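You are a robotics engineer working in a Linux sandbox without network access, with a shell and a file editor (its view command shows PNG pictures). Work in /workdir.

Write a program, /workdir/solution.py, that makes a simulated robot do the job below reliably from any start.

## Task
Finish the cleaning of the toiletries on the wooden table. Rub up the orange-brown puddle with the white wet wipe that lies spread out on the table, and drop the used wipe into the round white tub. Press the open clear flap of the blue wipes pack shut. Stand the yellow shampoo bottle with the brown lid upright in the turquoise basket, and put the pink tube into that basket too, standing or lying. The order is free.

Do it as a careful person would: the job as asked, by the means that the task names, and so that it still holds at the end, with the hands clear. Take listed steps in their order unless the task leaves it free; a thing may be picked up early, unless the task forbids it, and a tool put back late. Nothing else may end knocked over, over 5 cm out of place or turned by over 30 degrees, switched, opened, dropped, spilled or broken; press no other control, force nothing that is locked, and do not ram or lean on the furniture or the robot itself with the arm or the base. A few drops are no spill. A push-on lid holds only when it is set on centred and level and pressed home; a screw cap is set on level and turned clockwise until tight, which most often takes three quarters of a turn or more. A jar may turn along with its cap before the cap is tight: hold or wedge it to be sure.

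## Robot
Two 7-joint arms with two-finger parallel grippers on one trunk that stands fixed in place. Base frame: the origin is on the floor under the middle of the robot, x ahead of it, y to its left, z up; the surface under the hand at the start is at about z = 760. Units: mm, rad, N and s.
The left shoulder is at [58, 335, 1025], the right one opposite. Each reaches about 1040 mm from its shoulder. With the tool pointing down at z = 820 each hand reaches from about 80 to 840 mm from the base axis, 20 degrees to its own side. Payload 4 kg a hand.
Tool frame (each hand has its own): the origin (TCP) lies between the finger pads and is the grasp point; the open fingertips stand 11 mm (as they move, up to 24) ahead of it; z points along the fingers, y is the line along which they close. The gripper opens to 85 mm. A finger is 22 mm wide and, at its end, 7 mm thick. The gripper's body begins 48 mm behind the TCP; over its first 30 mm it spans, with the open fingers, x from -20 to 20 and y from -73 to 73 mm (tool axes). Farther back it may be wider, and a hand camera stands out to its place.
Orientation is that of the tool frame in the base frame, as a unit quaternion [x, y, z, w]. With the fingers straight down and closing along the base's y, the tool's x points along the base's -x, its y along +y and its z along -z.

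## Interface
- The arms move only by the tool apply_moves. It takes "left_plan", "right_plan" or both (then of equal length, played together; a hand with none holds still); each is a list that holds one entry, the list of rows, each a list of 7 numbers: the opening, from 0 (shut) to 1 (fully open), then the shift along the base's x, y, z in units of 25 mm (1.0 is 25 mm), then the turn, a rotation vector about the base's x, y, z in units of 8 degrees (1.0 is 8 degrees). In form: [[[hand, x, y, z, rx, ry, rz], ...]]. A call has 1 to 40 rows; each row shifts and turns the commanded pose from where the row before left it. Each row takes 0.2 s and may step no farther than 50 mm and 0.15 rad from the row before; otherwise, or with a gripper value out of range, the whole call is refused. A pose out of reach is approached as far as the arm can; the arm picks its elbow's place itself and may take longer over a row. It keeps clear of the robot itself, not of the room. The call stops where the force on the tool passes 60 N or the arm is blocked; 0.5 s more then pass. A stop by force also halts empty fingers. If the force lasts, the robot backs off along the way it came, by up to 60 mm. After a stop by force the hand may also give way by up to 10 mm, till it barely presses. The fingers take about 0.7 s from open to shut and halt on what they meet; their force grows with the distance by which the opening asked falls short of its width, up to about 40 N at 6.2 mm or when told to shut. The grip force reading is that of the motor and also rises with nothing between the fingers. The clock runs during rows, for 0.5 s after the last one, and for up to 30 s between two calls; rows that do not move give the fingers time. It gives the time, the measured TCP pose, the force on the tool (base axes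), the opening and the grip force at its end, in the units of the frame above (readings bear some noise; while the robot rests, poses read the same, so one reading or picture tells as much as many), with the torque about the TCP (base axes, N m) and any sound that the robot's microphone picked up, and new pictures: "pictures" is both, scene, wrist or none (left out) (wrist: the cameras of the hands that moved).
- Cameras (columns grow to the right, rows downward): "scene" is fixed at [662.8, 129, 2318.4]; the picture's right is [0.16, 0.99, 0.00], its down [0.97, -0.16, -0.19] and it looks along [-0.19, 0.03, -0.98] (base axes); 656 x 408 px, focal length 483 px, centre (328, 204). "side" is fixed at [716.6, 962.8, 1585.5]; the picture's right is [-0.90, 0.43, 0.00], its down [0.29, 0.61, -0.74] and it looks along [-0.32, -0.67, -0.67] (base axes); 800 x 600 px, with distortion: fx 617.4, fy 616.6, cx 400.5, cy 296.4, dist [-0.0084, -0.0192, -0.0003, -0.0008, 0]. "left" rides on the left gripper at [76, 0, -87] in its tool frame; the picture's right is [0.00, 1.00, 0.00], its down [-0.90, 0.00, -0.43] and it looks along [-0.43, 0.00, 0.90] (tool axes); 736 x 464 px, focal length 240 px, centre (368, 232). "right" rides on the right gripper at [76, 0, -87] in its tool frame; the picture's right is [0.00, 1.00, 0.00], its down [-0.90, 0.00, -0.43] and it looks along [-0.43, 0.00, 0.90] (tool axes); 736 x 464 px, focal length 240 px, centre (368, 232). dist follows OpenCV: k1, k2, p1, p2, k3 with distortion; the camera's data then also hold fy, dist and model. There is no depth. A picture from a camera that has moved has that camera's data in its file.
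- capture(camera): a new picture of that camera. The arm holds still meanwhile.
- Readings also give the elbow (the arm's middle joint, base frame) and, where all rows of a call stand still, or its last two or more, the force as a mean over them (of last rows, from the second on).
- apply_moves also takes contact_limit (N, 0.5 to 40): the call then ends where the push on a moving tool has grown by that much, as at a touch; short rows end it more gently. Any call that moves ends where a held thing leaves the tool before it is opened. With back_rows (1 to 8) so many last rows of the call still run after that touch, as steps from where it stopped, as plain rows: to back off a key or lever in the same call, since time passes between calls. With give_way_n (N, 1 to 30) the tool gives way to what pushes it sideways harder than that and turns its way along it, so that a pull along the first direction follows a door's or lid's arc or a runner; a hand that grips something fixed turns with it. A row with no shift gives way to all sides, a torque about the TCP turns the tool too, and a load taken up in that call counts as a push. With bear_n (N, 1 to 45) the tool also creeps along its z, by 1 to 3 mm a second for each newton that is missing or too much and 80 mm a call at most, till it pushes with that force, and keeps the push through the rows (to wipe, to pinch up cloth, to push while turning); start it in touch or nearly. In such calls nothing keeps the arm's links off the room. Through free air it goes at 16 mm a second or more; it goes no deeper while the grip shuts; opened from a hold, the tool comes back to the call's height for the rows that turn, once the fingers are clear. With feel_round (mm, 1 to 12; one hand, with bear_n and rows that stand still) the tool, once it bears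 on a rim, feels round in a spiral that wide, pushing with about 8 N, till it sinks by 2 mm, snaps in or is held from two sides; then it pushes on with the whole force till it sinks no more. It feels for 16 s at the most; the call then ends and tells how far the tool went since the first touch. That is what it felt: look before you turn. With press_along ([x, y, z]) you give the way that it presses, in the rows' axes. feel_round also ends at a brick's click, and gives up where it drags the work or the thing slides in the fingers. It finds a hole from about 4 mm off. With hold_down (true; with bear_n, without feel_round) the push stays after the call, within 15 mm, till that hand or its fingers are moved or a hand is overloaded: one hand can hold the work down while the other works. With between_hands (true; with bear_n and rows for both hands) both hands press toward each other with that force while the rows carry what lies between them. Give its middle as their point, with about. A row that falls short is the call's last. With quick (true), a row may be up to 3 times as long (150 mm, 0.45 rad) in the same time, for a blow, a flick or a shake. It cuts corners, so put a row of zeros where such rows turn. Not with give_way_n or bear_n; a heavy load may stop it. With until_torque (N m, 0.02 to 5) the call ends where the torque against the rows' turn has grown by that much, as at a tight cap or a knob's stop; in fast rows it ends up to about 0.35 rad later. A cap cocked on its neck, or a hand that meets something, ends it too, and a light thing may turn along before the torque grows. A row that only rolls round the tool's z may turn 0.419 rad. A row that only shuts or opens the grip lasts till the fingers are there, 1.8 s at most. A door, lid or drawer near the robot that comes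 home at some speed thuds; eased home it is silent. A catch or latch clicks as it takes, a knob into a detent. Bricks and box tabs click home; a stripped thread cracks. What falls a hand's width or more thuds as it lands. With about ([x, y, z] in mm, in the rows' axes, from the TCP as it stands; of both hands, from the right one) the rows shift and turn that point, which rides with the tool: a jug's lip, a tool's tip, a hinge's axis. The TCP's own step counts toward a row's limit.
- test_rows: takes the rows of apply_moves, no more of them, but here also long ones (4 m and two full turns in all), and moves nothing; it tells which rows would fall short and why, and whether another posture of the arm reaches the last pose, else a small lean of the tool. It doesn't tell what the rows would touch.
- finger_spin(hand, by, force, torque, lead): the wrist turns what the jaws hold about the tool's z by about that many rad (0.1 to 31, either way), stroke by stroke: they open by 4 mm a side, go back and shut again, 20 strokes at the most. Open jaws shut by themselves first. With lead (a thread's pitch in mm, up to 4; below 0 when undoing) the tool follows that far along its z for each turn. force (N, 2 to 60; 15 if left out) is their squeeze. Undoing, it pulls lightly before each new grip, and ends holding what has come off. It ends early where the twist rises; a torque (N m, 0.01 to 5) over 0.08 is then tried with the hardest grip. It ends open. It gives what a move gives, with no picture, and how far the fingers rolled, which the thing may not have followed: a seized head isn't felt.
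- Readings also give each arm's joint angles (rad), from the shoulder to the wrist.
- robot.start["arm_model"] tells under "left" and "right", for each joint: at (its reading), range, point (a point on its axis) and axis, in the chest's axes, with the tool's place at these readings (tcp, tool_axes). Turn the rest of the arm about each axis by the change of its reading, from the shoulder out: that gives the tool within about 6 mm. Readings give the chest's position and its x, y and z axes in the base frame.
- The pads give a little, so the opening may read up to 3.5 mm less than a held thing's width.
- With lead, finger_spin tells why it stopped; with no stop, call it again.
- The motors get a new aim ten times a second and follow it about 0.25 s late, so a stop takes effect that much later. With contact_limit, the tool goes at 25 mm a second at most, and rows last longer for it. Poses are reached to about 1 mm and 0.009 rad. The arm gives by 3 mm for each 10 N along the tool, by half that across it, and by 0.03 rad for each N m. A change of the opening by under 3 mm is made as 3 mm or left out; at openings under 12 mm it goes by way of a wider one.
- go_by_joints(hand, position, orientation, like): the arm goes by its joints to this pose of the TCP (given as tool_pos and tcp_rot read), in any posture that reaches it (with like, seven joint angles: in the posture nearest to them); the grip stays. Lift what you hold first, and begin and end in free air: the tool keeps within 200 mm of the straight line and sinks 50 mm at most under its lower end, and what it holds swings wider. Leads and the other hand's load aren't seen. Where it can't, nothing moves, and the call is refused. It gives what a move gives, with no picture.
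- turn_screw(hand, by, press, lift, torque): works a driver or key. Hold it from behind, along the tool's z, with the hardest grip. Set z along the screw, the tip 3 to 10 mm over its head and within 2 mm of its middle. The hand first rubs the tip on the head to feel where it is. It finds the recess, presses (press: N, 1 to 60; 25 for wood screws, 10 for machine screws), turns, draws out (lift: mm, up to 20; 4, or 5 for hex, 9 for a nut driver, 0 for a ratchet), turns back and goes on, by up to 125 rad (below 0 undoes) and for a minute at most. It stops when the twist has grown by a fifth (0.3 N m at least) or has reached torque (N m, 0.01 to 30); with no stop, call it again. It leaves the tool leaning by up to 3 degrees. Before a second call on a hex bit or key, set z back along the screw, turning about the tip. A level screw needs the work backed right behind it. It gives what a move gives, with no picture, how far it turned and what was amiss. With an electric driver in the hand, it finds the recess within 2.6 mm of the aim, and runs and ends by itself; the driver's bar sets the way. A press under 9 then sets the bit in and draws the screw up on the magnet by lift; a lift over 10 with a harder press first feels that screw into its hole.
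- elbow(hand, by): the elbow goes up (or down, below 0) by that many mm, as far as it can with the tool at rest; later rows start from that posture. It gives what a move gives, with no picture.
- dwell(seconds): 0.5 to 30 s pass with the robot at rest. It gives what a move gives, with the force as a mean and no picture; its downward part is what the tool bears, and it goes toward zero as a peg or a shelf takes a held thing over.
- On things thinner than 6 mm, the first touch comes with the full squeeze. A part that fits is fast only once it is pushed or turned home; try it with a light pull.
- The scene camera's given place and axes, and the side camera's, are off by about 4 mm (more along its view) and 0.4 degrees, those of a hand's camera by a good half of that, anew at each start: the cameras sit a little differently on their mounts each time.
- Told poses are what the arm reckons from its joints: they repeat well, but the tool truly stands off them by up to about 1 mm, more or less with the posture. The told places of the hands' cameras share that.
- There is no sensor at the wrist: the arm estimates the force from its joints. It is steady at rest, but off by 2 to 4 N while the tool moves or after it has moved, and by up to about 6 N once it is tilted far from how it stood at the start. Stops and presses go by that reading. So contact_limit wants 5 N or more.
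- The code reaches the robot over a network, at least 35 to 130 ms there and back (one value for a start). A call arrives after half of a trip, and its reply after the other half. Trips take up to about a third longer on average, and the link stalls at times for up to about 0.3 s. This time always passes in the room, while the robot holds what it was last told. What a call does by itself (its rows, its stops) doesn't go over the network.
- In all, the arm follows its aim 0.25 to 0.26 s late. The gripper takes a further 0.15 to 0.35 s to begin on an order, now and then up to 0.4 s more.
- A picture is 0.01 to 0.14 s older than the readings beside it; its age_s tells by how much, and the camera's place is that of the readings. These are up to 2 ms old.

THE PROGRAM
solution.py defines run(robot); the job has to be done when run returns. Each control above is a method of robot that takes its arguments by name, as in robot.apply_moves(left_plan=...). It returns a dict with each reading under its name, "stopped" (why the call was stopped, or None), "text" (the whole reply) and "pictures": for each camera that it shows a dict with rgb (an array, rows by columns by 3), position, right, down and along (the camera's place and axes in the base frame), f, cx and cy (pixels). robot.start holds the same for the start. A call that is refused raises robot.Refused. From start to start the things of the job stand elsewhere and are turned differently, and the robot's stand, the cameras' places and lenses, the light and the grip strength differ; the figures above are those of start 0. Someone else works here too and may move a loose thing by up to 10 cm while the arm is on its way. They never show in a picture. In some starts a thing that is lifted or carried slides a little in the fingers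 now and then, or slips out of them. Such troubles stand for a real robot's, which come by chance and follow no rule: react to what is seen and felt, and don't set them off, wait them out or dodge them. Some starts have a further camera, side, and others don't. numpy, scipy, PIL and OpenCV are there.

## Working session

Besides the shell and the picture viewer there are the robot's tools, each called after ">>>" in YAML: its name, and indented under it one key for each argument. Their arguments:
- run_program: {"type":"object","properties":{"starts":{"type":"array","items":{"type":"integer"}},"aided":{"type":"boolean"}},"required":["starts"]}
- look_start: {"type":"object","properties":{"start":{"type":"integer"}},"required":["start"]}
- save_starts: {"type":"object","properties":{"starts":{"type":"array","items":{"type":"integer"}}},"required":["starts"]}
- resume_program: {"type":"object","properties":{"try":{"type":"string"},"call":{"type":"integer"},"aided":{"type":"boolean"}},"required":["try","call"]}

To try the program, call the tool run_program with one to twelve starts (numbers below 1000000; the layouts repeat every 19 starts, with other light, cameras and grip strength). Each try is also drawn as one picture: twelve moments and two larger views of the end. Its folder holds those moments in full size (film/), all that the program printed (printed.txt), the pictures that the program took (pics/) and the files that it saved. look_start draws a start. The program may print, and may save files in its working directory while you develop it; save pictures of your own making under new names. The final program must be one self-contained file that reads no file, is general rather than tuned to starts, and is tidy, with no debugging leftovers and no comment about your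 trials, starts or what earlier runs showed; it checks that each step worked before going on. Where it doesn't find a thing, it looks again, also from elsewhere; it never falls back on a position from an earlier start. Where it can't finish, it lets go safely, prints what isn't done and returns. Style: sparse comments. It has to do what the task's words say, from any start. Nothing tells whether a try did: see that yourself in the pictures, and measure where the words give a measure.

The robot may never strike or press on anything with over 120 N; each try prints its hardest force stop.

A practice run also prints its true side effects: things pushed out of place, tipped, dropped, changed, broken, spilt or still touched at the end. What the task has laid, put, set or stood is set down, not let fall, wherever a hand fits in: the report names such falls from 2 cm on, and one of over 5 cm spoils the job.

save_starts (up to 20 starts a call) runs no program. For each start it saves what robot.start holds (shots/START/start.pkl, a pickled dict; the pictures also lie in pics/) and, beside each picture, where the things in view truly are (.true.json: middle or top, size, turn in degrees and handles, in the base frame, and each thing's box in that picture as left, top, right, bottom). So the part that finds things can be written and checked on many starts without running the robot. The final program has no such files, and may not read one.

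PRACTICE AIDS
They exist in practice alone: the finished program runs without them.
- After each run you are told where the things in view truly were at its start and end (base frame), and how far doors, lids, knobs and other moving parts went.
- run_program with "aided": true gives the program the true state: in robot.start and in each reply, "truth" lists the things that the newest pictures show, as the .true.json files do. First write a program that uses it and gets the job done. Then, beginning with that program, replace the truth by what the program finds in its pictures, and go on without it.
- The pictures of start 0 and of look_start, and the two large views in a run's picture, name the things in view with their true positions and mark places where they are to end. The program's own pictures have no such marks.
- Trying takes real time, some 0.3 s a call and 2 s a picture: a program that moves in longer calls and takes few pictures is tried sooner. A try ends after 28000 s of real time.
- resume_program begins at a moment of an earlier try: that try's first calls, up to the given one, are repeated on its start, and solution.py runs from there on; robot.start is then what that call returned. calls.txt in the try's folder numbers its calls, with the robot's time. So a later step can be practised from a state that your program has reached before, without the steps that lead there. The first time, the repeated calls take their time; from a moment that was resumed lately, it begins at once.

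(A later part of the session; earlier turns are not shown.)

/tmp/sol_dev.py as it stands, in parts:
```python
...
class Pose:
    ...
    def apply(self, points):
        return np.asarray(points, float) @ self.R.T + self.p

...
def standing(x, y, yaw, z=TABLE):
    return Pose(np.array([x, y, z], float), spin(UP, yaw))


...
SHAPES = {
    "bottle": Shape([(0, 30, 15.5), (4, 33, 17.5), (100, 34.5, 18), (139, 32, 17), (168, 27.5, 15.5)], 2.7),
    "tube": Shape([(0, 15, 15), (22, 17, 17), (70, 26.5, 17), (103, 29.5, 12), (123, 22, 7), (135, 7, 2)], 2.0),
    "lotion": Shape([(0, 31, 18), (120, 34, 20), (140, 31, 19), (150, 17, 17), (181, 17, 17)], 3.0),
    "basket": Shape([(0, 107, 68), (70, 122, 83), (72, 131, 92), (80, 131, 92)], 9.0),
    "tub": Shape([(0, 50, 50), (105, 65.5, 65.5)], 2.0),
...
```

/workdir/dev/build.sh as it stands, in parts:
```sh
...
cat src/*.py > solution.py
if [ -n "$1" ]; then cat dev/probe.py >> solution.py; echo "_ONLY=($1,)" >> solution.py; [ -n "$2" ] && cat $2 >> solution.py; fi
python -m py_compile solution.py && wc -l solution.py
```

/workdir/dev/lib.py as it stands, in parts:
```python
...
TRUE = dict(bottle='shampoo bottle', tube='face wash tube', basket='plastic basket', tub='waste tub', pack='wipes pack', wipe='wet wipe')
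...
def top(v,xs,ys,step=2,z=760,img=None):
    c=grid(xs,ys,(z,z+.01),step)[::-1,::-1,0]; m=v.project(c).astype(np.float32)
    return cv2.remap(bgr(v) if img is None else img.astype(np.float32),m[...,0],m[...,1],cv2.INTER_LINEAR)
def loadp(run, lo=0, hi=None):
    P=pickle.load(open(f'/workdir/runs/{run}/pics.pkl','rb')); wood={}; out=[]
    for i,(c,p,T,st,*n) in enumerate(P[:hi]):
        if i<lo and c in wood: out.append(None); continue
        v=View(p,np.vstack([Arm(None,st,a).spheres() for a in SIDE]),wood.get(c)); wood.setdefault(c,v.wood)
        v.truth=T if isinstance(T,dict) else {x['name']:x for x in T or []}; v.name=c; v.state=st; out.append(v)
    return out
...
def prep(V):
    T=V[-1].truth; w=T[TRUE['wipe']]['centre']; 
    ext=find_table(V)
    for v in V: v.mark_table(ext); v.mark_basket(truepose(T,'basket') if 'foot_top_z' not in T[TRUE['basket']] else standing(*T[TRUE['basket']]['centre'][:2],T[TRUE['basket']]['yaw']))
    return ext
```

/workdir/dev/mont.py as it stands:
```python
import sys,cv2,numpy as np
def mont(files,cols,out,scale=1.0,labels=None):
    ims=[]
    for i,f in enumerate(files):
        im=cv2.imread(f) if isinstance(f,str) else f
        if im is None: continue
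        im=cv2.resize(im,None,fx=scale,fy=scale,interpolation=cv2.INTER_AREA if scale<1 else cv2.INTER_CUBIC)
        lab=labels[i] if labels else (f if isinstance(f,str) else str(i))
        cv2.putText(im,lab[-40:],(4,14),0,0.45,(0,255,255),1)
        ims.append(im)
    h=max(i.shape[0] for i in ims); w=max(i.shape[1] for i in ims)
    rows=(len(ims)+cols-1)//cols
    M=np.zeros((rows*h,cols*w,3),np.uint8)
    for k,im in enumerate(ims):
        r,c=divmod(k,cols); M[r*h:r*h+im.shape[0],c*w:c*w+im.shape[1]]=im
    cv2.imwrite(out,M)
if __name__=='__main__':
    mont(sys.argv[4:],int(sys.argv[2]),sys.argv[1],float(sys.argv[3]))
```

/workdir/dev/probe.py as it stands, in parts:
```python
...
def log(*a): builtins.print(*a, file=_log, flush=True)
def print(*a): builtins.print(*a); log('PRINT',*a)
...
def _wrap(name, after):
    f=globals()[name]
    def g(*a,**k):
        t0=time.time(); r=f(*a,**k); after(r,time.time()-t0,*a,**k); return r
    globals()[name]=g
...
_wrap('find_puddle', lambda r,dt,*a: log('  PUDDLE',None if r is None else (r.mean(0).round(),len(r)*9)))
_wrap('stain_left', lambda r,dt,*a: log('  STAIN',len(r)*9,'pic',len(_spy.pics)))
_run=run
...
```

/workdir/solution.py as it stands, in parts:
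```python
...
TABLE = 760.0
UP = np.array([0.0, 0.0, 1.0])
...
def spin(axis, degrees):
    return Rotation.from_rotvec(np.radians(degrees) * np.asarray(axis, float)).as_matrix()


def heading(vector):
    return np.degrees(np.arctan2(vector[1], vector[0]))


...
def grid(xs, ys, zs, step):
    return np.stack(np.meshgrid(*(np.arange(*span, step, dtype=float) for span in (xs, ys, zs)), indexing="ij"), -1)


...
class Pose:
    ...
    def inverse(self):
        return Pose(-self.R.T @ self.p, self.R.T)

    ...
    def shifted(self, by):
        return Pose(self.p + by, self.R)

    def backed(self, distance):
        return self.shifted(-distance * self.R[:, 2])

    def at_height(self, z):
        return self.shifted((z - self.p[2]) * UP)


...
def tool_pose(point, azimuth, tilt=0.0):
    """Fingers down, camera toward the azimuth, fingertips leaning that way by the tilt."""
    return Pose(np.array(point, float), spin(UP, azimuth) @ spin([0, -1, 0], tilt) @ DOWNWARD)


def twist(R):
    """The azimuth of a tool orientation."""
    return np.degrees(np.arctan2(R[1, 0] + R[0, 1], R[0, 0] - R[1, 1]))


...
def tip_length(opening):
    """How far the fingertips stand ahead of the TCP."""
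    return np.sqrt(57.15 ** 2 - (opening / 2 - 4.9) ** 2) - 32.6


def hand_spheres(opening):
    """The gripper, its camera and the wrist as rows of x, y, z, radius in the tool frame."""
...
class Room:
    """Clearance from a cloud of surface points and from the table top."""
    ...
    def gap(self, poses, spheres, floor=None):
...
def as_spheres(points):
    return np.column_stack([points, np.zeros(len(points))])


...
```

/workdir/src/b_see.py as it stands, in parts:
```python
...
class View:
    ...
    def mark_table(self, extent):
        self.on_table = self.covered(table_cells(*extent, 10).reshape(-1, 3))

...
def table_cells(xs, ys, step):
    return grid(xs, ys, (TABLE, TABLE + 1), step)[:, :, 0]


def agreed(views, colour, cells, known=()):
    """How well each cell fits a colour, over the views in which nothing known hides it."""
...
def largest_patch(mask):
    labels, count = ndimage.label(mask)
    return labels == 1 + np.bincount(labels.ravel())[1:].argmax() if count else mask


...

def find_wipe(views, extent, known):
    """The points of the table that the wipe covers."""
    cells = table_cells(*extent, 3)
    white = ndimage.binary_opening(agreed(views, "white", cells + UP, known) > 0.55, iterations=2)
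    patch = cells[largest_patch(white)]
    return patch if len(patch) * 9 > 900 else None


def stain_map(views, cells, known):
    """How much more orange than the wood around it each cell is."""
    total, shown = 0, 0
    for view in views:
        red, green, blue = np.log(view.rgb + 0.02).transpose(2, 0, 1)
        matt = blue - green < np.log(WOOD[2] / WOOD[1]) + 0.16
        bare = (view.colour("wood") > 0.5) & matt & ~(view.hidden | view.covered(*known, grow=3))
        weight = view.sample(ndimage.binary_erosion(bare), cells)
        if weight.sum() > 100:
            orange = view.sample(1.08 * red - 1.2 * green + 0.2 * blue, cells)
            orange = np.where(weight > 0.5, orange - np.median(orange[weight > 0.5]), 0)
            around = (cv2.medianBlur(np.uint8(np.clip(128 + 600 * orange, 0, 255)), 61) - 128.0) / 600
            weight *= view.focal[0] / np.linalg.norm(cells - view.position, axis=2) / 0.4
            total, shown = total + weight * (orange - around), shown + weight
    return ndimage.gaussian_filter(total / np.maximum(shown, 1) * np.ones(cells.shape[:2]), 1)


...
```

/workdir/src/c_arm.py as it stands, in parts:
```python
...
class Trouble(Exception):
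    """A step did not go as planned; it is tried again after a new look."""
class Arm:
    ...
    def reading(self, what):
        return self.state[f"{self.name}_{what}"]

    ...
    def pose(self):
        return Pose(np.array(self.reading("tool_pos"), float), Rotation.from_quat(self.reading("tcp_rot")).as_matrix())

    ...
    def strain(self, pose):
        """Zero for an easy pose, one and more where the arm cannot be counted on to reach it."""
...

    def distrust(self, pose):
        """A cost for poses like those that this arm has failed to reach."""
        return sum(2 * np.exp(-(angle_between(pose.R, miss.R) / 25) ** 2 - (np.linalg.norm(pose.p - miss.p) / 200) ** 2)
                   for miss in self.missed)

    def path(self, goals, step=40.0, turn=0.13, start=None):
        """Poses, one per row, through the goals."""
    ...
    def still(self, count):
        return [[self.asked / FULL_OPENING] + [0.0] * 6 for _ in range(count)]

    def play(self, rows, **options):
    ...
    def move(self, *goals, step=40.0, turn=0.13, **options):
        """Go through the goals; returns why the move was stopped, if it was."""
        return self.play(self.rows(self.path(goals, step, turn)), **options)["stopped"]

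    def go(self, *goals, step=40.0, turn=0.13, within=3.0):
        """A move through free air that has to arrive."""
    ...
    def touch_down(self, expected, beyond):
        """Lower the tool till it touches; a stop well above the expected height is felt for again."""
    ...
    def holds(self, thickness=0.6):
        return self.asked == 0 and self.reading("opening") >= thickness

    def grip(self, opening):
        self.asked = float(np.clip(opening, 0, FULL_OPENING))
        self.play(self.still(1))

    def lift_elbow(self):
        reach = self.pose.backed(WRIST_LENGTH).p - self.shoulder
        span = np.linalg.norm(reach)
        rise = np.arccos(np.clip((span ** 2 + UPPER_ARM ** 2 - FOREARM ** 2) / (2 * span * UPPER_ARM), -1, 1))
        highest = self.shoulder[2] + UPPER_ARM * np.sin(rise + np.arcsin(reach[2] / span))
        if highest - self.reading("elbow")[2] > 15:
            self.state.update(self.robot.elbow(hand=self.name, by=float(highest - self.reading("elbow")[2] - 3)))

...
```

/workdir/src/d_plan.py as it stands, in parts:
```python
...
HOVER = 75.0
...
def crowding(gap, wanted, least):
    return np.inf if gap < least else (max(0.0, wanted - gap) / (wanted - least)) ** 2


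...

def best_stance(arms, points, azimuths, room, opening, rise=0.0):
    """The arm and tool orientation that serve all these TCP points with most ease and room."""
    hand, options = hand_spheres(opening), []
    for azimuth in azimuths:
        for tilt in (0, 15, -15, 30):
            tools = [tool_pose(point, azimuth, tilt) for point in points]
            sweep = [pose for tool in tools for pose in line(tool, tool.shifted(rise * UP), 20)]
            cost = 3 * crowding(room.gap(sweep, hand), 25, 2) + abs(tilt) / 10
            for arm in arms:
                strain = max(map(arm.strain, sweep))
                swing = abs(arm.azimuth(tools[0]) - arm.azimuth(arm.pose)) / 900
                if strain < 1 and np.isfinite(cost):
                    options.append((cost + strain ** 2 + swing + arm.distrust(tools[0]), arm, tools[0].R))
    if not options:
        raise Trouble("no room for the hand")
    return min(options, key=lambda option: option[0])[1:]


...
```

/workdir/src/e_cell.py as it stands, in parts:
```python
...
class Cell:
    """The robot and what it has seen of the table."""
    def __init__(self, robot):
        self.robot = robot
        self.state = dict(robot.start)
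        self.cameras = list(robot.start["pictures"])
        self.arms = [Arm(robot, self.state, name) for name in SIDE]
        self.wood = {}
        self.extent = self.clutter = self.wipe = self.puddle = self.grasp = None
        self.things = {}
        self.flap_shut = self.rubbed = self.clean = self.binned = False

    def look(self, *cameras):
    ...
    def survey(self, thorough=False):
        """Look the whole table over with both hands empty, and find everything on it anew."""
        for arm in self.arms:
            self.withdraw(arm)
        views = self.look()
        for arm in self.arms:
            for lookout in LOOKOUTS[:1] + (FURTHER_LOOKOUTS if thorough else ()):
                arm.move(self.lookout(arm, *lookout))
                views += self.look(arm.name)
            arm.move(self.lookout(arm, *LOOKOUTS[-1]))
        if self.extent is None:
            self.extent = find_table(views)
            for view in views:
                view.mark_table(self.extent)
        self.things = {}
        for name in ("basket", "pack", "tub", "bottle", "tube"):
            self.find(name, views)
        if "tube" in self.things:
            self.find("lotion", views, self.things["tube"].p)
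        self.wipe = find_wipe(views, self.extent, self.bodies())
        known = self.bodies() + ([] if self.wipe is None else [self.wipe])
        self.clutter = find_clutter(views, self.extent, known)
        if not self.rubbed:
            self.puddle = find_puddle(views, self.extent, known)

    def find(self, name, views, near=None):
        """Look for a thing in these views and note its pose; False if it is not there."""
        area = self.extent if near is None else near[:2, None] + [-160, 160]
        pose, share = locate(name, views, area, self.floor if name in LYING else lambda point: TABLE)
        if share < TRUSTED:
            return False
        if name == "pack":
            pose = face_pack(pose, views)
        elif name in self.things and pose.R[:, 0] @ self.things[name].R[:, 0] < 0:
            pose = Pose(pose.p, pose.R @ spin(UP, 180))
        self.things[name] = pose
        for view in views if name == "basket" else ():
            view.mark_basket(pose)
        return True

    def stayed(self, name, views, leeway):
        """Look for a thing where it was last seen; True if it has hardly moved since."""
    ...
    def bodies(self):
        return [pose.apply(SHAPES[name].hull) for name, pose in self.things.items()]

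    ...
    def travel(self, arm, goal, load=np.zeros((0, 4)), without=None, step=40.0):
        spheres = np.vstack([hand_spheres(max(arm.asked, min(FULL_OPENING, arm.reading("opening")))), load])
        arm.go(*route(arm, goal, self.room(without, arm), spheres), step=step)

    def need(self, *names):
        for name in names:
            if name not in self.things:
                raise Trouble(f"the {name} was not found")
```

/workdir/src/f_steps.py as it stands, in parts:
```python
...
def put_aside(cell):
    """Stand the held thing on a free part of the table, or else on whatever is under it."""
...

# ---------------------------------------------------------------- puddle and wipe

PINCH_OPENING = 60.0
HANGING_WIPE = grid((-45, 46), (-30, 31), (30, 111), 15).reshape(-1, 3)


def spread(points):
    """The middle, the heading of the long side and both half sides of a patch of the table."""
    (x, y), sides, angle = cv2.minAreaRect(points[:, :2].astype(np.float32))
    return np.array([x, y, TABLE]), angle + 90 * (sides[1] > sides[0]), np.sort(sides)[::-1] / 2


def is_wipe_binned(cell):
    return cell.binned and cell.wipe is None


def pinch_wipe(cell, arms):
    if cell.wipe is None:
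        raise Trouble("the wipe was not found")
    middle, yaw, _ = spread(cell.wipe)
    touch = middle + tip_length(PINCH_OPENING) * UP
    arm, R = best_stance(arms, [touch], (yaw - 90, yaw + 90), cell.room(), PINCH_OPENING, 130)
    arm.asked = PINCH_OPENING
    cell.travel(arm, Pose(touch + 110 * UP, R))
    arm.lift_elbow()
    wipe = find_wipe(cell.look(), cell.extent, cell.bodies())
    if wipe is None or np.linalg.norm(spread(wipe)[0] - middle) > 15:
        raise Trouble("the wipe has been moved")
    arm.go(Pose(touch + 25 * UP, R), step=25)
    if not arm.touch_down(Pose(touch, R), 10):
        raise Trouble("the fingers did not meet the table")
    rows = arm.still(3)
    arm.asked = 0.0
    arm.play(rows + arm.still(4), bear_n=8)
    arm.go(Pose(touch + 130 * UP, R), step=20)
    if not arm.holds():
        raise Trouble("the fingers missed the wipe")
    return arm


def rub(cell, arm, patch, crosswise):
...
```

```bash
cd /workdir && grep -v 'SEE\|WIPE' runs/012_start55/log.txt | cut -c1-170 | sed -n 1,70p; grep -E 'WIPE|STAIN|PRINT|PUDDLE' runs/012_start56/log.txt | head -12
```

```text
   #1 t=3.7 l go_by_joints [479, 330, 1089] F [0, 0, 3] op 85.3 q [0.1, -0.1, 0.5, 2.2, -1.0, 0.7, 1.6]  
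   #2 t=8.2 r go_by_joints [480, -330, 1090] F [0, 0, -1] op 85.3 q [0.1, -0.1, 0.5, 2.2, -1.0, 0.7, 1.6]  
   #7 t=10.7 l 5 [410, 330, 1110] F [1, 0, 0] op 85.3 q [-0.2, -0.1, -0.1, 1.8, -0.1, 1.2, 0.4]  
   #9 t=12.8 l 5 [480, 330, 1089] F [-2, 0, -1] op 85.3 q [0.1, -0.1, 0.5, 2.2, -1.0, 0.7, 1.6]  
   #10 t=14.7 r 5 [410, -330, 1110] F [0, 1, 0] op 85.3 q [-0.2, -0.1, -0.1, 1.8, -0.1, 1.2, 0.4]  
   #12 t=16.8 r 5 [480, -329, 1090] F [0, -1, -1] op 85.3 q [0.1, -0.1, 0.5, 2.2, -1.0, 0.7, 1.6]  
  PUDDLE (array([398., 157., 760.]), 3636)
   #13 t=25.7 l 11 [368, -20, 888] F [1, 0, -1] op 60.3 q [0.9, 0.5, 0.1, 1.7, -0.0, 0.9, 0.6]  
   #18 t=27.8 l 4 [367, -18, 804] F [-1, 0, 0] op 60.3 q [0.9, 0.7, 0.1, 1.8, -0.1, 0.7, 0.6]  
   #19 t=30.0 l 9 [367, -18, 780] F [0, 0, 0] op 60.3 q [0.9, 0.7, 0.0, 1.8, -0.1, 0.6, 0.6] stopped in row 8 (left hand): the force on the tool changed by as much as was
   #20 t=34.2 l 7 [368, -20, 785] F [-3, 1, 9] op 2.1 q [0.9, 0.7, 0.0, 1.8, -0.1, 0.7, 0.6]  
      TRUE wet wipe [371.0, -25.0, 761.0] -> [371.0, -27.0, 764.0] None None 
   #21 t=36.2 l 7 [366, -17, 904] F [-1, 0, -1] op 2.1 q [0.9, 0.5, 0.0, 1.7, -0.0, 1.0, 0.6]  
      TRUE wet wipe [371.0, -27.0, 764.0] -> [371.0, -25.0, 868.0] None None 
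   #22 t=37.0 l 1 [367, -19, 908] F [0, 1, 0] op 2.1 q [0.9, 0.5, 0.0, 1.7, -0.0, 1.0, 0.6]  
      TRUE wet wipe [371.0, -25.0, 868.0] -> [372.0, -26.0, 872.0] None None 
   #23 t=43.7 l 23 [434, 113, 909] F [-1, 0, -1] op 2.1 q [1.2, 0.7, 0.9, 1.6, -0.3, 1.2, -1.8]  
      TRUE wet wipe [372.0, -26.0, 872.0] -> [435.0, 133.0, 872.0] None None 
   #24 t=45.5 l 6 [433, 114, 806] F [1, 0, -1] op 2.1 q [1.2, 0.8, 0.8, 1.8, -0.4, 0.9, -1.8]  
      TRUE wet wipe [435.0, 133.0, 872.0] -> [437.0, 131.0, 777.0] None None 
   #25 t=47.5 l 8 [433, 113, 787] F [0, 0, 2] op 2.1 q [1.2, 0.9, 0.8, 1.8, -0.5, 0.9, -1.8] stopped in row 7 (left hand): the force on the tool changed by as much as was
      TRUE wet wipe [437.0, 131.0, 777.0] -> [439.0, 129.0, 768.0] None None 
   #26 t=56.1 l 40 [378, 193, 787] F [0, -1, 4] op 2.1 q [1.1, 0.7, 0.8, 2.1, -0.4, 0.7, -1.7]  
      TRUE wet wipe [439.0, 129.0, 768.0] -> [384.0, 207.0, 768.0] None None 
   #27 t=58.5 l 9 [365, 120, 787] F [-2, 9, 19] op 2.1 q [1.3, 0.8, 0.8, 2.0, -0.5, 0.8, -1.8]  
      TRUE wet wipe [384.0, 207.0, 768.0] -> [372.0, 135.0, 768.0] None None 
      TRUE waste tub [322.0, 283.0, 813.0] -> [320.0, 284.0, 813.0] 89.0 0 
   #28 t=60.5 l 7 [364, 115, 903] F [0, 1, 0] op 2.1 q [1.4, 0.6, 1.0, 1.8, -0.3, 1.1, -1.9]  
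      TRUE wet wipe [372.0, 135.0, 768.0] -> [369.0, 132.0, 871.0] None None 
   #29 t=61.2 l 1 [366, 119, 910] F [-2, 0, -1] op 2.1 q [1.4, 0.6, 1.0, 1.8, -0.3, 1.1, -1.9]  
      TRUE wet wipe [369.0, 132.0, 871.0] -> [371.0, 137.0, 878.0] None None 
   #30 t=62.5 l 3 [398, 30, 949] F [-1, 2, -1] op 2.1 q [1.4, 0.7, 0.9, 1.4, -0.3, 1.4, -2.0]  
      TRUE wet wipe [371.0, 137.0, 878.0] -> [403.0, 49.0, 919.0] None None 
  STAIN 0 pic 14
   #35 t=67.0 l 5 [434, 206, 910] F [-1, -1, 0] op 2.1 q [1.1, 0.6, 1.0, 1.8, -0.2, 1.0, -1.7]  
      TRUE wet wipe [403.0, 50.0, 920.0] -> [439.0, 223.0, 879.0] None None 
   #36 t=68.8 l 6 [433, 206, 806] F [-1, 2, -1] op 2.1 q [1.0, 0.8, 0.8, 1.9, -0.4, 0.8, -1.6]  
      TRUE wet wipe [439.0, 223.0, 879.0] -> [440.0, 223.0, 779.0] None None 
   #37 t=70.8 l 8 [433, 206, 788] F [0, 0, 1] op 2.1 q [1.0, 0.8, 0.8, 1.9, -0.4, 0.7, -1.6] stopped in row 7 (left hand): the force on the tool changed by as much as was
      TRUE wet wipe [440.0, 223.0, 779.0] -> [441.0, 221.0, 768.0] None None 
   #38 t=79.4 l 40 [410, 126, 787] F [4, -1, 9] op 2.1 q [1.2, 0.8, 0.8, 1.9, -0.4, 0.8, -1.8]  
      TRUE wet wipe [441.0, 221.0, 768.0] -> [419.0, 142.0, 768.0] None None 
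   #39 t=81.8 l 9 [431, 113, 787] F [-5, 1, 8] op 2.1 q [1.1, 0.9, 0.8, 1.8, -0.4, 0.9, -1.8]  
      TRUE wet wipe [419.0, 142.0, 768.0] -> [438.0, 128.0, 768.0] None None 
   #40 t=83.8 l 7 [432, 114, 907] F [0, 0, -1] op 2.1 q [1.2, 0.7, 0.9, 1.7, -0.3, 1.2, -1.9]  
      TRUE wet wipe [438.0, 128.0, 768.0] -> [438.0, 131.0, 876.0] None None 
   #41 t=84.6 l 1 [432, 113, 910] F [-1, 0, -2] op 2.1 q [1.2, 0.7, 0.9, 1.6, -0.3, 1.2, -1.9]  
      TRUE wet wipe [438.0, 131.0, 876.0] -> [437.0, 130.0, 879.0] None None 
   #42 t=85.8 l 3 [399, 28, 950] F [-2, 1, 0] op 2.1 q [1.4, 0.7, 0.9, 1.4, -0.3, 1.4, -2.1]  
      TRUE wet wipe [437.0, 130.0, 879.0] -> [404.0, 48.0, 921.0] None None 
  STAIN 0 pic 18
   #47 t=90.0 l 12 [318, 284, 989] F [-1, 0, -1] op 2.1 q [1.4, -0.2, 1.1, 2.1, 0.2, 1.1, -1.9]  
      TRUE wet wipe [404.0, 49.0, 920.0] -> [323.0, 294.0, 955.0] None None 
   #52 t=93.6 l 11 [318, 284, 860] F [0, 1, -2] op 2.1 q [1.0, 0.3, 1.1, 2.4, -0.5, 0.7, -1.2]  
      TRUE wet wipe [323.0, 293.0, 955.0] -> [323.0, 292.0, 826.0] None None 
   #53 t=95.5 l 1 [318, 284, 860] F [0, 2, -2] op 45.5 q [1.0, 0.3, 1.1, 2.4, -0.5, 0.7, -1.1]  
      TRUE wet wipe [323.0, 292.0, 826.0] -> [321.0, 295.0, 777.0] None None 
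   #54 t=96.7 l 3 [318, 284, 860] F [0, 2, -2] op 45.5 q [1.0, 0.3, 1.1, 2.4, -0.5, 0.7, -1.1]  
   #55 t=98.7 l 7 [319, 285, 990] F [-2, 1, 1] op 45.5 q [1.5, -0.2, 1.2, 2.1, 0.2, 1.1, -2.0]  
   #56 t=99.9 l 3 [318, 285, 1071] F [-1, 0, -3] op 45.5 q [1.4, -0.3, 1.0, 1.9, 0.2, 1.4, -2.1]  
   #57 t=111.4 l go_by_joints [480, 330, 1090] F [0, -2, 1] op 45.5 q [0.1, -0.1, 0.6, 2.2, -1.0, 0.7, 1.6]  
   #58 t=112.8 l 1 [480, 330, 1090] F [0, -2, 1] op 85.3 q [0.1, -0.1, 0.6, 2.2, -1.0, 0.7, 1.6]  
   #63 t=115.3 l 5 [410, 331, 1110] F [1, 0, 0] op 85.3 q [-0.2, -0.1, -0.1, 1.8, -0.1, 1.2, 0.4]  
   #65 t=117.3 l 5 [480, 330, 1090] F [1, -1, 0] op 85.3 q [0.1, -0.1, 0.6, 2.2, -1.0, 0.7, 1.6]  
   #66 t=119.2 r 5 [410, -331, 1110] F [0, 0, 0] op 85.3 q [-0.2, -0.1, -0.1, 1.8, -0.1, 1.2, 0.4]  
   #68 t=121.2 r 5 [480, -329, 1090] F [0, 0, -1] op 85.3 q [0.2, -0.1, 0.6, 2.2, -1.0, 0.7, 1.6]  
  WIPE (array([369., -26., 760.]), 16227) ([371.0, -25.0, 761.0], None, None)
  PUDDLE (array([399., 144., 760.]), 3735)
  WIPE (array([371., -26., 760.]), 15984) ([371.0, -25.0, 761.0], None, None)
  STAIN 0 pic 14
  STAIN 0 pic 18
  WIPE (array([865., 917., 760.]), 1881) ([353.0, 558.0, 773.0], None, None)
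PRINT Looking again: no room for the hand.
  WIPE (array([863., 911., 760.]), 2358) ([353.0, 558.0, 773.0], None, None)
PRINT Looking again: no room for the hand.
  WIPE (array([862., 912., 760.]), 2691) ([353.0, 558.0, 773.0], None, None)
PRINT Looking again: no room for the hand.
  WIPE (array([866., 917., 760.]), 1917) ([353.0, 558.0, 773.0], None, None)
```

View /workdir/runs/012_start55/film.png

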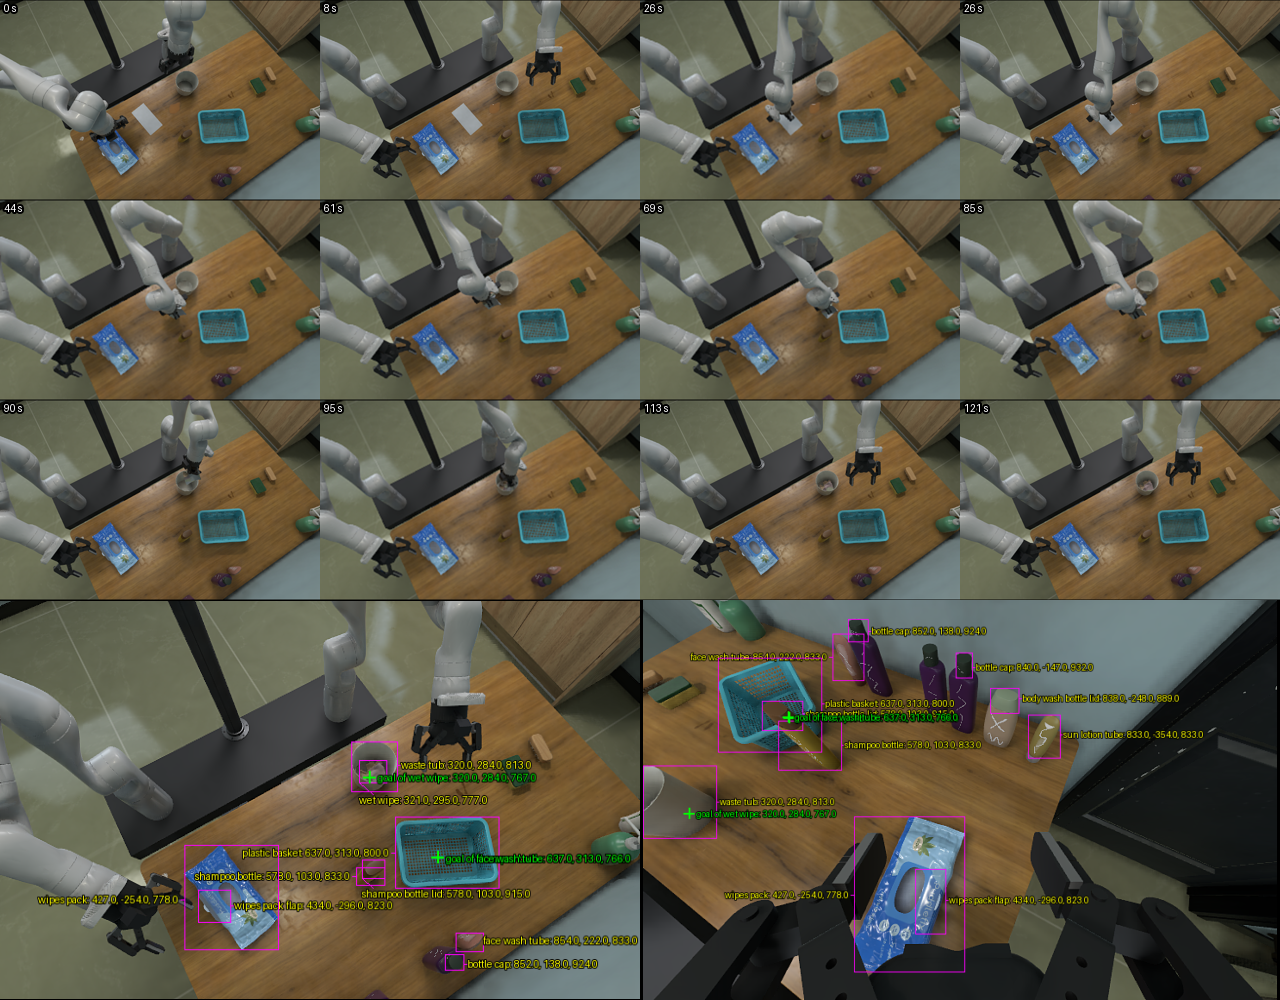

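```bash
cd /workdir && cat > dev/t11.py <<'E'
from lib import *
ims=[]
for r in sys.argv[1:]:
    V=loadp(r,0,26); ext=prep(V[:6]); T=V[5].truth; w=np.array(T[TRUE['wipe']]['centre']); c=w+[30,178,0]
    for v in V: v.mark_table(ext)
    xs,ys=c[0]+np.array([-110,110]),c[1]+np.array([-110,110])
    known=[standing(*T[TRUE[n]]['centre'][:2],T[TRUE[n]]['yaw']).apply(SHAPES[n].hull) for n in ('tub','basket','bottle')]
    cells=table_cells(xs,ys,3)
    def sm(W):
        s=stain_map(W,cells,known); print(r,'max %.3f'%s.max(),end=' ')
        return cv2.resize(cv2.applyColorMap(np.uint8(np.clip(s[::-1,::-1]*2500,0,255)),cv2.COLORMAP_INFERNO),(220,220))
    ims+=[top(V[4],xs,ys,1),sm(V[:6]),top(V[12],xs,ys,1),sm(V[10:14]),top(V[16],xs,ys,1),top(V[-2],xs,ys,1),sm(V[-6:])]; print()
mont(ims,7,'/tmp/m.png')
E
sed -i 's/V=loadp(r,0,26)/V=loadp(r,0,28)/' dev/t11.py; python dev/t11.py 012_start44 012_start47 012_start55 012_start56
```

```text
012_start44 max 0.096 012_start44 max 0.019 012_start44 max 0.019 
012_start47 max 0.096 012_start47 max 0.025 012_start47 max 0.011 
012_start55 max 0.084 012_start55 max 0.029 012_start55 max 0.021 
012_start56 max 0.097 012_start56 max 0.021 012_start56 max 0.018 
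```

View /tmp/m.png

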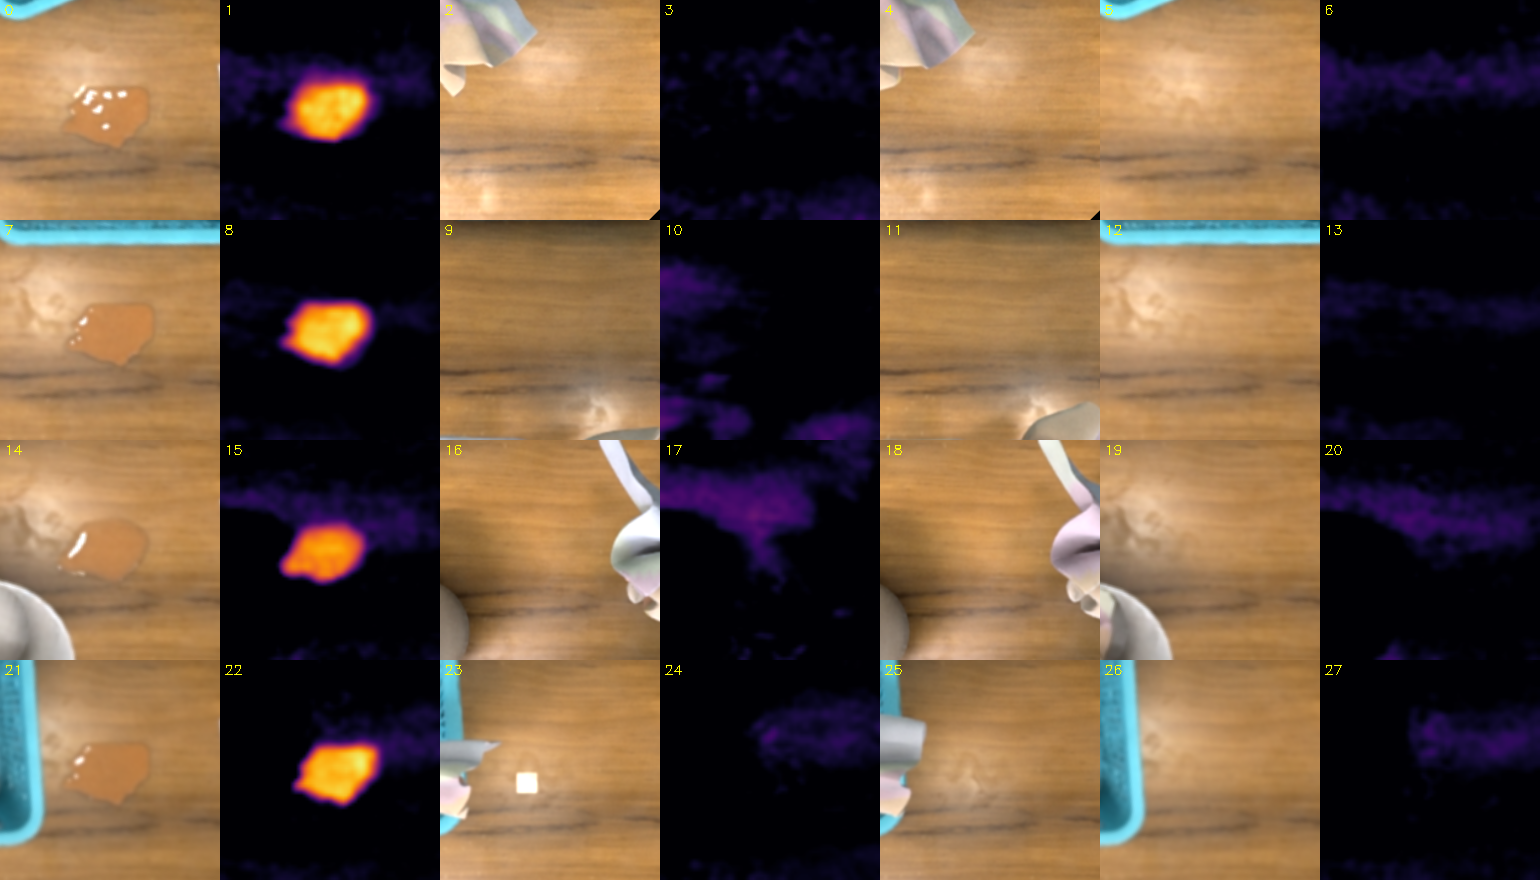

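```bash
cd /workdir && python - <<'E'
s=open('src/f_steps.py').read()
a=s.index('# ---------------------------------------------------------------- puddle and wipe')
s=s[:a]+'''# ---------------------------------------------------------------- puddle and wipe

PINCH_OPENING = 60.0
HANGING_WIPE = grid((-45, 46), (-30, 31), (30, 111), 15).reshape(-1, 3)
LANE = 15.0


def spread(points):
    """The middle of a patch of the table and the heading of its long side."""
    (x, y), sides, angle = cv2.minAreaRect(points[:, :2].astype(np.float32))
    return np.array([x, y, TABLE]), angle + 90 * (sides[1] > sides[0])


def pinch_wipe(cell):
    if cell.wipe is None:
        raise Trouble("the wipe was not found")
    middle, yaw = spread(cell.wipe)
    touch = middle + tip_length(PINCH_OPENING) * UP
    stops = [cell.things["tub"].p + 120 * UP] + ([] if cell.clean else [spread(cell.puddle)[0] + 25 * UP])
    arms = [arm for arm in cell.arms if all(arm.reaches(point) for point in stops)]
    azimuths = range(0, 360, 15) if cell.wipe_handled else (yaw - 90, yaw + 90)
    arm, R = best_stance(arms, [touch], azimuths, cell.room(), PINCH_OPENING, 130)
    arm.asked = PINCH_OPENING
    cell.travel(arm, Pose(touch + 110 * UP, R))
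    arm.lift_elbow()
    wipe = find_wipe(cell.look(), around(middle, 220), cell.bodies(), cell.wipe_handled)
    if wipe is None or np.linalg.norm(spread(wipe)[0] - middle) > 20:
        raise Trouble("the wipe has been moved")
    arm.go(Pose(touch + 25 * UP, R), step=25)
    if not arm.touch_down(Pose(touch, R), 10):
        raise Trouble("the fingers did not meet the table")
    cell.wipe_handled, cell.wiper = True, arm
    rows = arm.still(3)
    arm.asked = 0.0
    arm.play(rows + arm.still(4), bear_n=8)
    arm.go(Pose(touch + 130 * UP, R), step=20)


def check_wipe(cell):
    if not cell.wiper.holds():
        raise Trouble("the wipe is not in the fingers")


def zigzag(patch, yaw):
    """The turning points of strokes that cover a patch lane by lane."""
    frame = standing(*patch[:, :2].mean(0), yaw)
    along, across, _ = frame.inverse().apply(patch).T
    points = []
    for k, lane in enumerate(np.linspace(across.min(), across.max(), 2 + int(np.ptp(across) / LANE))):
        ends = along[abs(across - lane) < LANE]
        points += [[end, lane, tip_length(0)] for end in (ends.min() - 5, ends.max() + 5)[::(-1) ** k]]
    return frame.apply(points)


def rub(cell, yaw):
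    """Press the wipe on the table and work it to and fro over the whole puddle."""
    arm, room, hand = cell.wiper, cell.room(), hand_spheres(0)
    points = zigzag(cell.puddle, yaw)
    middle = points.mean(0)
    R = best_stance([arm], (points + middle) / 2, range(0, 360, 15), room, 0, 130, 50)[1]
    strokes = []
    for point in points:
        drawn_in = [Pose(middle + share * (point - middle), R) for share in np.linspace(1, 0.5, 6)]
        strokes.append(next((pose for pose in drawn_in if room.gap([pose], hand) > 10), drawn_in[-1]))
    cell.travel(arm, strokes[0].shifted(125 * UP), as_spheres(HANGING_WIPE))
    arm.go(strokes[0].shifted(22 * UP), step=20)
    check_wipe(cell)
    if not arm.touch_down(strokes[0].shifted(2 * UP), 10):
        raise Trouble("the wipe did not meet the table")
    stopped = arm.play(arm.still(2) + arm.rows(arm.path(strokes[1:], 15, start=strokes[0])), bear_n=8)["stopped"]
    arm.go(Pose(arm.pose.p, R).at_height(TABLE + 150), step=20)
    check_wipe(cell)
    cell.passes += not stopped


def is_stained(cell):
    """Step back with the wipe and see whether anything is left of the puddle."""
    arm, middle = cell.wiper, spread(cell.puddle)[0]
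    azimuth = twist(arm.pose.R)
    cell.travel(arm, tool_pose(middle + spin(UP, azimuth) @ [-130, 0, 190], azimuth, 20), as_spheres(HANGING_WIPE))
    cells = table_cells(*around(middle, 150), 3)
    stain = stain_map(cell.look(), cells, cell.bodies() + [arm.pose.p + HANGING_WIPE * [1.2, 1.8, -1]])
    close = cKDTree(cell.puddle).query(cells)[0] < 25
    return (ndimage.binary_opening(stain > 0.04) & close).any()


def bin_wipe(cell):
    arm = cell.wiper
    for _ in range(4):
        inside = cell.things["tub"].p + 100 * UP
        R = best_stance([arm], [inside], range(0, 360, 15), cell.room(), 45, 130)[1]
        cell.travel(arm, Pose(inside + 130 * UP, R), as_spheres(HANGING_WIPE), step=30)
        if cell.stayed("tub", cell.look(), 8):
            break
    check_wipe(cell)
    inside = cell.things["tub"].p + 100 * UP
    arm.go(Pose(inside + 120 * UP, R), Pose(inside, R), step=12)
    arm.grip(45)
    arm.play(arm.still(3))
    cell.binned = True
    arm.go(Pose(inside + 130 * UP, R), step=20)


def clean_up(cell):
    cell.need("tub")
    if cell.puddle is None:
        raise Trouble("the puddle was not found")
    pinch_wipe(cell)
    check_wipe(cell)
    for _ in range(0 if cell.clean else 7):
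        rub(cell, spread(cell.puddle)[1] + 60 * cell.passes)
        if cell.passes >= 3 and not is_stained(cell):
            cell.clean = True
            break
    bin_wipe(cell)


# ---------------------------------------------------------------- the job

STEPS = (  # what is amiss, how to tell that it is done, how to do it
    ("the pink tube is not in the basket", partial(is_in_basket, name="tube"), partial(put_in_basket, name="tube")),
    ("the shampoo does not stand in the basket", partial(is_in_basket, name="bottle"), partial(put_in_basket, name="bottle")),
    ("the flap is not shut", lambda cell: cell.flap_shut, shut_flap),
    ("the wipe is not in the tub", lambda cell: cell.binned and cell.wipe is None, clean_up),
)
ATTEMPTS = 6


def let_go(cell):
    if cell.grasp and cell.grasp.arm.holds(4):
        put_aside(cell)
    cell.grasp = None
    for arm in cell.arms:
        if arm.asked == 0 or arm.pose.p[2] < 1000:
            arm.grip(max(arm.asked, arm.reading("opening") + 20))
            arm.move(arm.pose.backed(HOVER), step=20)


def run(robot):
    cell = Cell(robot)
    attempts = dict.fromkeys(STEPS, 0)
    thorough = False
    while True:
        cell.survey(thorough)
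        undone = [step for step in STEPS if not step[1](cell)]
        step = next((step for step in undone if attempts[step] < ATTEMPTS), None)
        if step is None:
            break
        attempts[step] += 1
        thorough = False
        try:
            step[2](cell)
        except (Trouble, robot.Refused) as trouble:
            print(f"Looking again: {trouble}.")
            let_go(cell)
            thorough = True
    for step in undone:
        print(f"Not done: {step[0]}.")
    if not cell.clean:
        print("Not done: the puddle is not rubbed up.")
'''
open('src/f_steps.py','w').write(s)

s=open('src/b_see.py').read()
a=s.index('def find_wipe'); b=s.index('def stain_map')
s=s[:a]+'''def find_wipe(views, area, known, crumpled):
    """The points of the table that the wipe covers."""
    colour, height, least = ("pale", 8, 900) if crumpled else ("white", 1, 5000)
    cells = table_cells(*area, 3)
    fits = agreed(views, colour, cells + height * UP, known) * agreed(views, "table", cells)
    patch = cells[largest_patch(ndimage.binary_opening(fits > 0.55, iterations=2))]
    return patch if len(patch) * 9 > least else None


'''.replace(' * agreed(views, "table", cells)','')+s[b:]
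open('src/b_see.py','w').write(s)

s=open('src/e_cell.py').read()
s=s.replace("self.puddle = self.grasp = None","self.puddle = self.grasp = self.wiper = None")
s=s.replace("self.flap_shut = self.rubbed = self.clean = self.binned = False","self.flap_shut = self.wipe_handled = self.clean = self.binned = False\n        self.passes = 0")
s=s.replace('''        self.wipe = find_wipe(views, self.extent, self.bodies())
''','''        self.wipe = find_wipe(views, self.wipe_area(), self.bodies(), self.wipe_handled)
''')
s=s.replace("if not self.rubbed:","if not self.wipe_handled:")
s=s.replace("area = self.extent if near is None else near[:2, None] + [-160, 160]","area = self.extent if near is None else self.around(near, 160)")
s=s.replace('''    def find(self, name''','''    def around(self, points, reach):
        """The part of the table within reach of the points."""
        points = np.atleast_2d(points)[:, :2]
        area = np.column_stack([points.min(0) - reach, points.max(0) + reach])
        return np.clip(area, self.extent[:, :1], self.extent[:, 1:])

    def wipe_area(self):
        return self.around(self.wipe_trail, 150) if self.wipe_handled else self.extent

    def find(self, name''')
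open('src/e_cell.py','w').write(s)

s=open('src/f_steps.py').read()
s=s.replace("around(middle","cell.around(middle")
s=s.replace('''    cell.wipe_handled, cell.wiper = True, arm
''','''    cell.wiper, cell.wipe_trail = arm, [middle, *stops]
''').replace("cell.wipe_handled","cell.wiper is not None").replace("if cell.wiper is not None else (yaw","if cell.wiper else (yaw")
open('src/f_steps.py','w').write(s)
s=open('src/e_cell.py').read()
s=s.replace("self.flap_shut = self.wipe_handled = ","self.flap_shut = ").replace("self.wiper = None","self.wiper = self.wipe_trail = None")
s=s.replace('''    def wipe_area(self):
        return self.around(self.wipe_trail, 150) if self.wipe_handled else self.extent

''','')
s=s.replace('''        self.wipe = find_wipe(views, self.wipe_area(), self.bodies(), self.wipe_handled)
''','''        area = self.around(self.wipe_trail, 150) if self.wiper else self.extent
        self.wipe = find_wipe(views, area, self.bodies(), self.wiper is not None)
''').replace("if not self.wipe_handled:","if not self.wiper:")
open('src/e_cell.py','w').write(s)

s=open('src/d_plan.py').read()
s=s.replace("def best_stance(arms, points, azimuths, room, opening, rise=0.0):","def best_stance(arms, points, azimuths, room, opening, rise, wanted=25):").replace("crowding(room.gap(sweep, hand), 25, 2)","crowding(room.gap(sweep, hand), wanted, 2)")
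open('src/d_plan.py','w').write(s)
s=open('src/f_steps.py').read()
s=s.replace("room, 0, 130, 50)","room, 0, 130, Room.FAR)")
open('src/f_steps.py','w').write(s)
s=open('src/c_arm.py').read()
s=s.replace('''    def distrust(self''','''    def reaches(self, point):
        return self.strain(tool_pose(point, heading(point - self.shoulder))) < 1

    def distrust(self''')
open('src/c_arm.py','w').write(s)
s=open('dev/probe.py').read()
s=s.replace("_wrap('stain_left', lambda r,dt,*a: log('  STAIN',len(r)*9,","_wrap('is_stained', lambda r,dt,*a: log('  STAIN',r,")
open('dev/probe.py','w').write(s)
E
dev/build.sh 0,1,2; python -m pyflakes solution.py 2>/dev/null | head
```

```text
1276 solution.py
```

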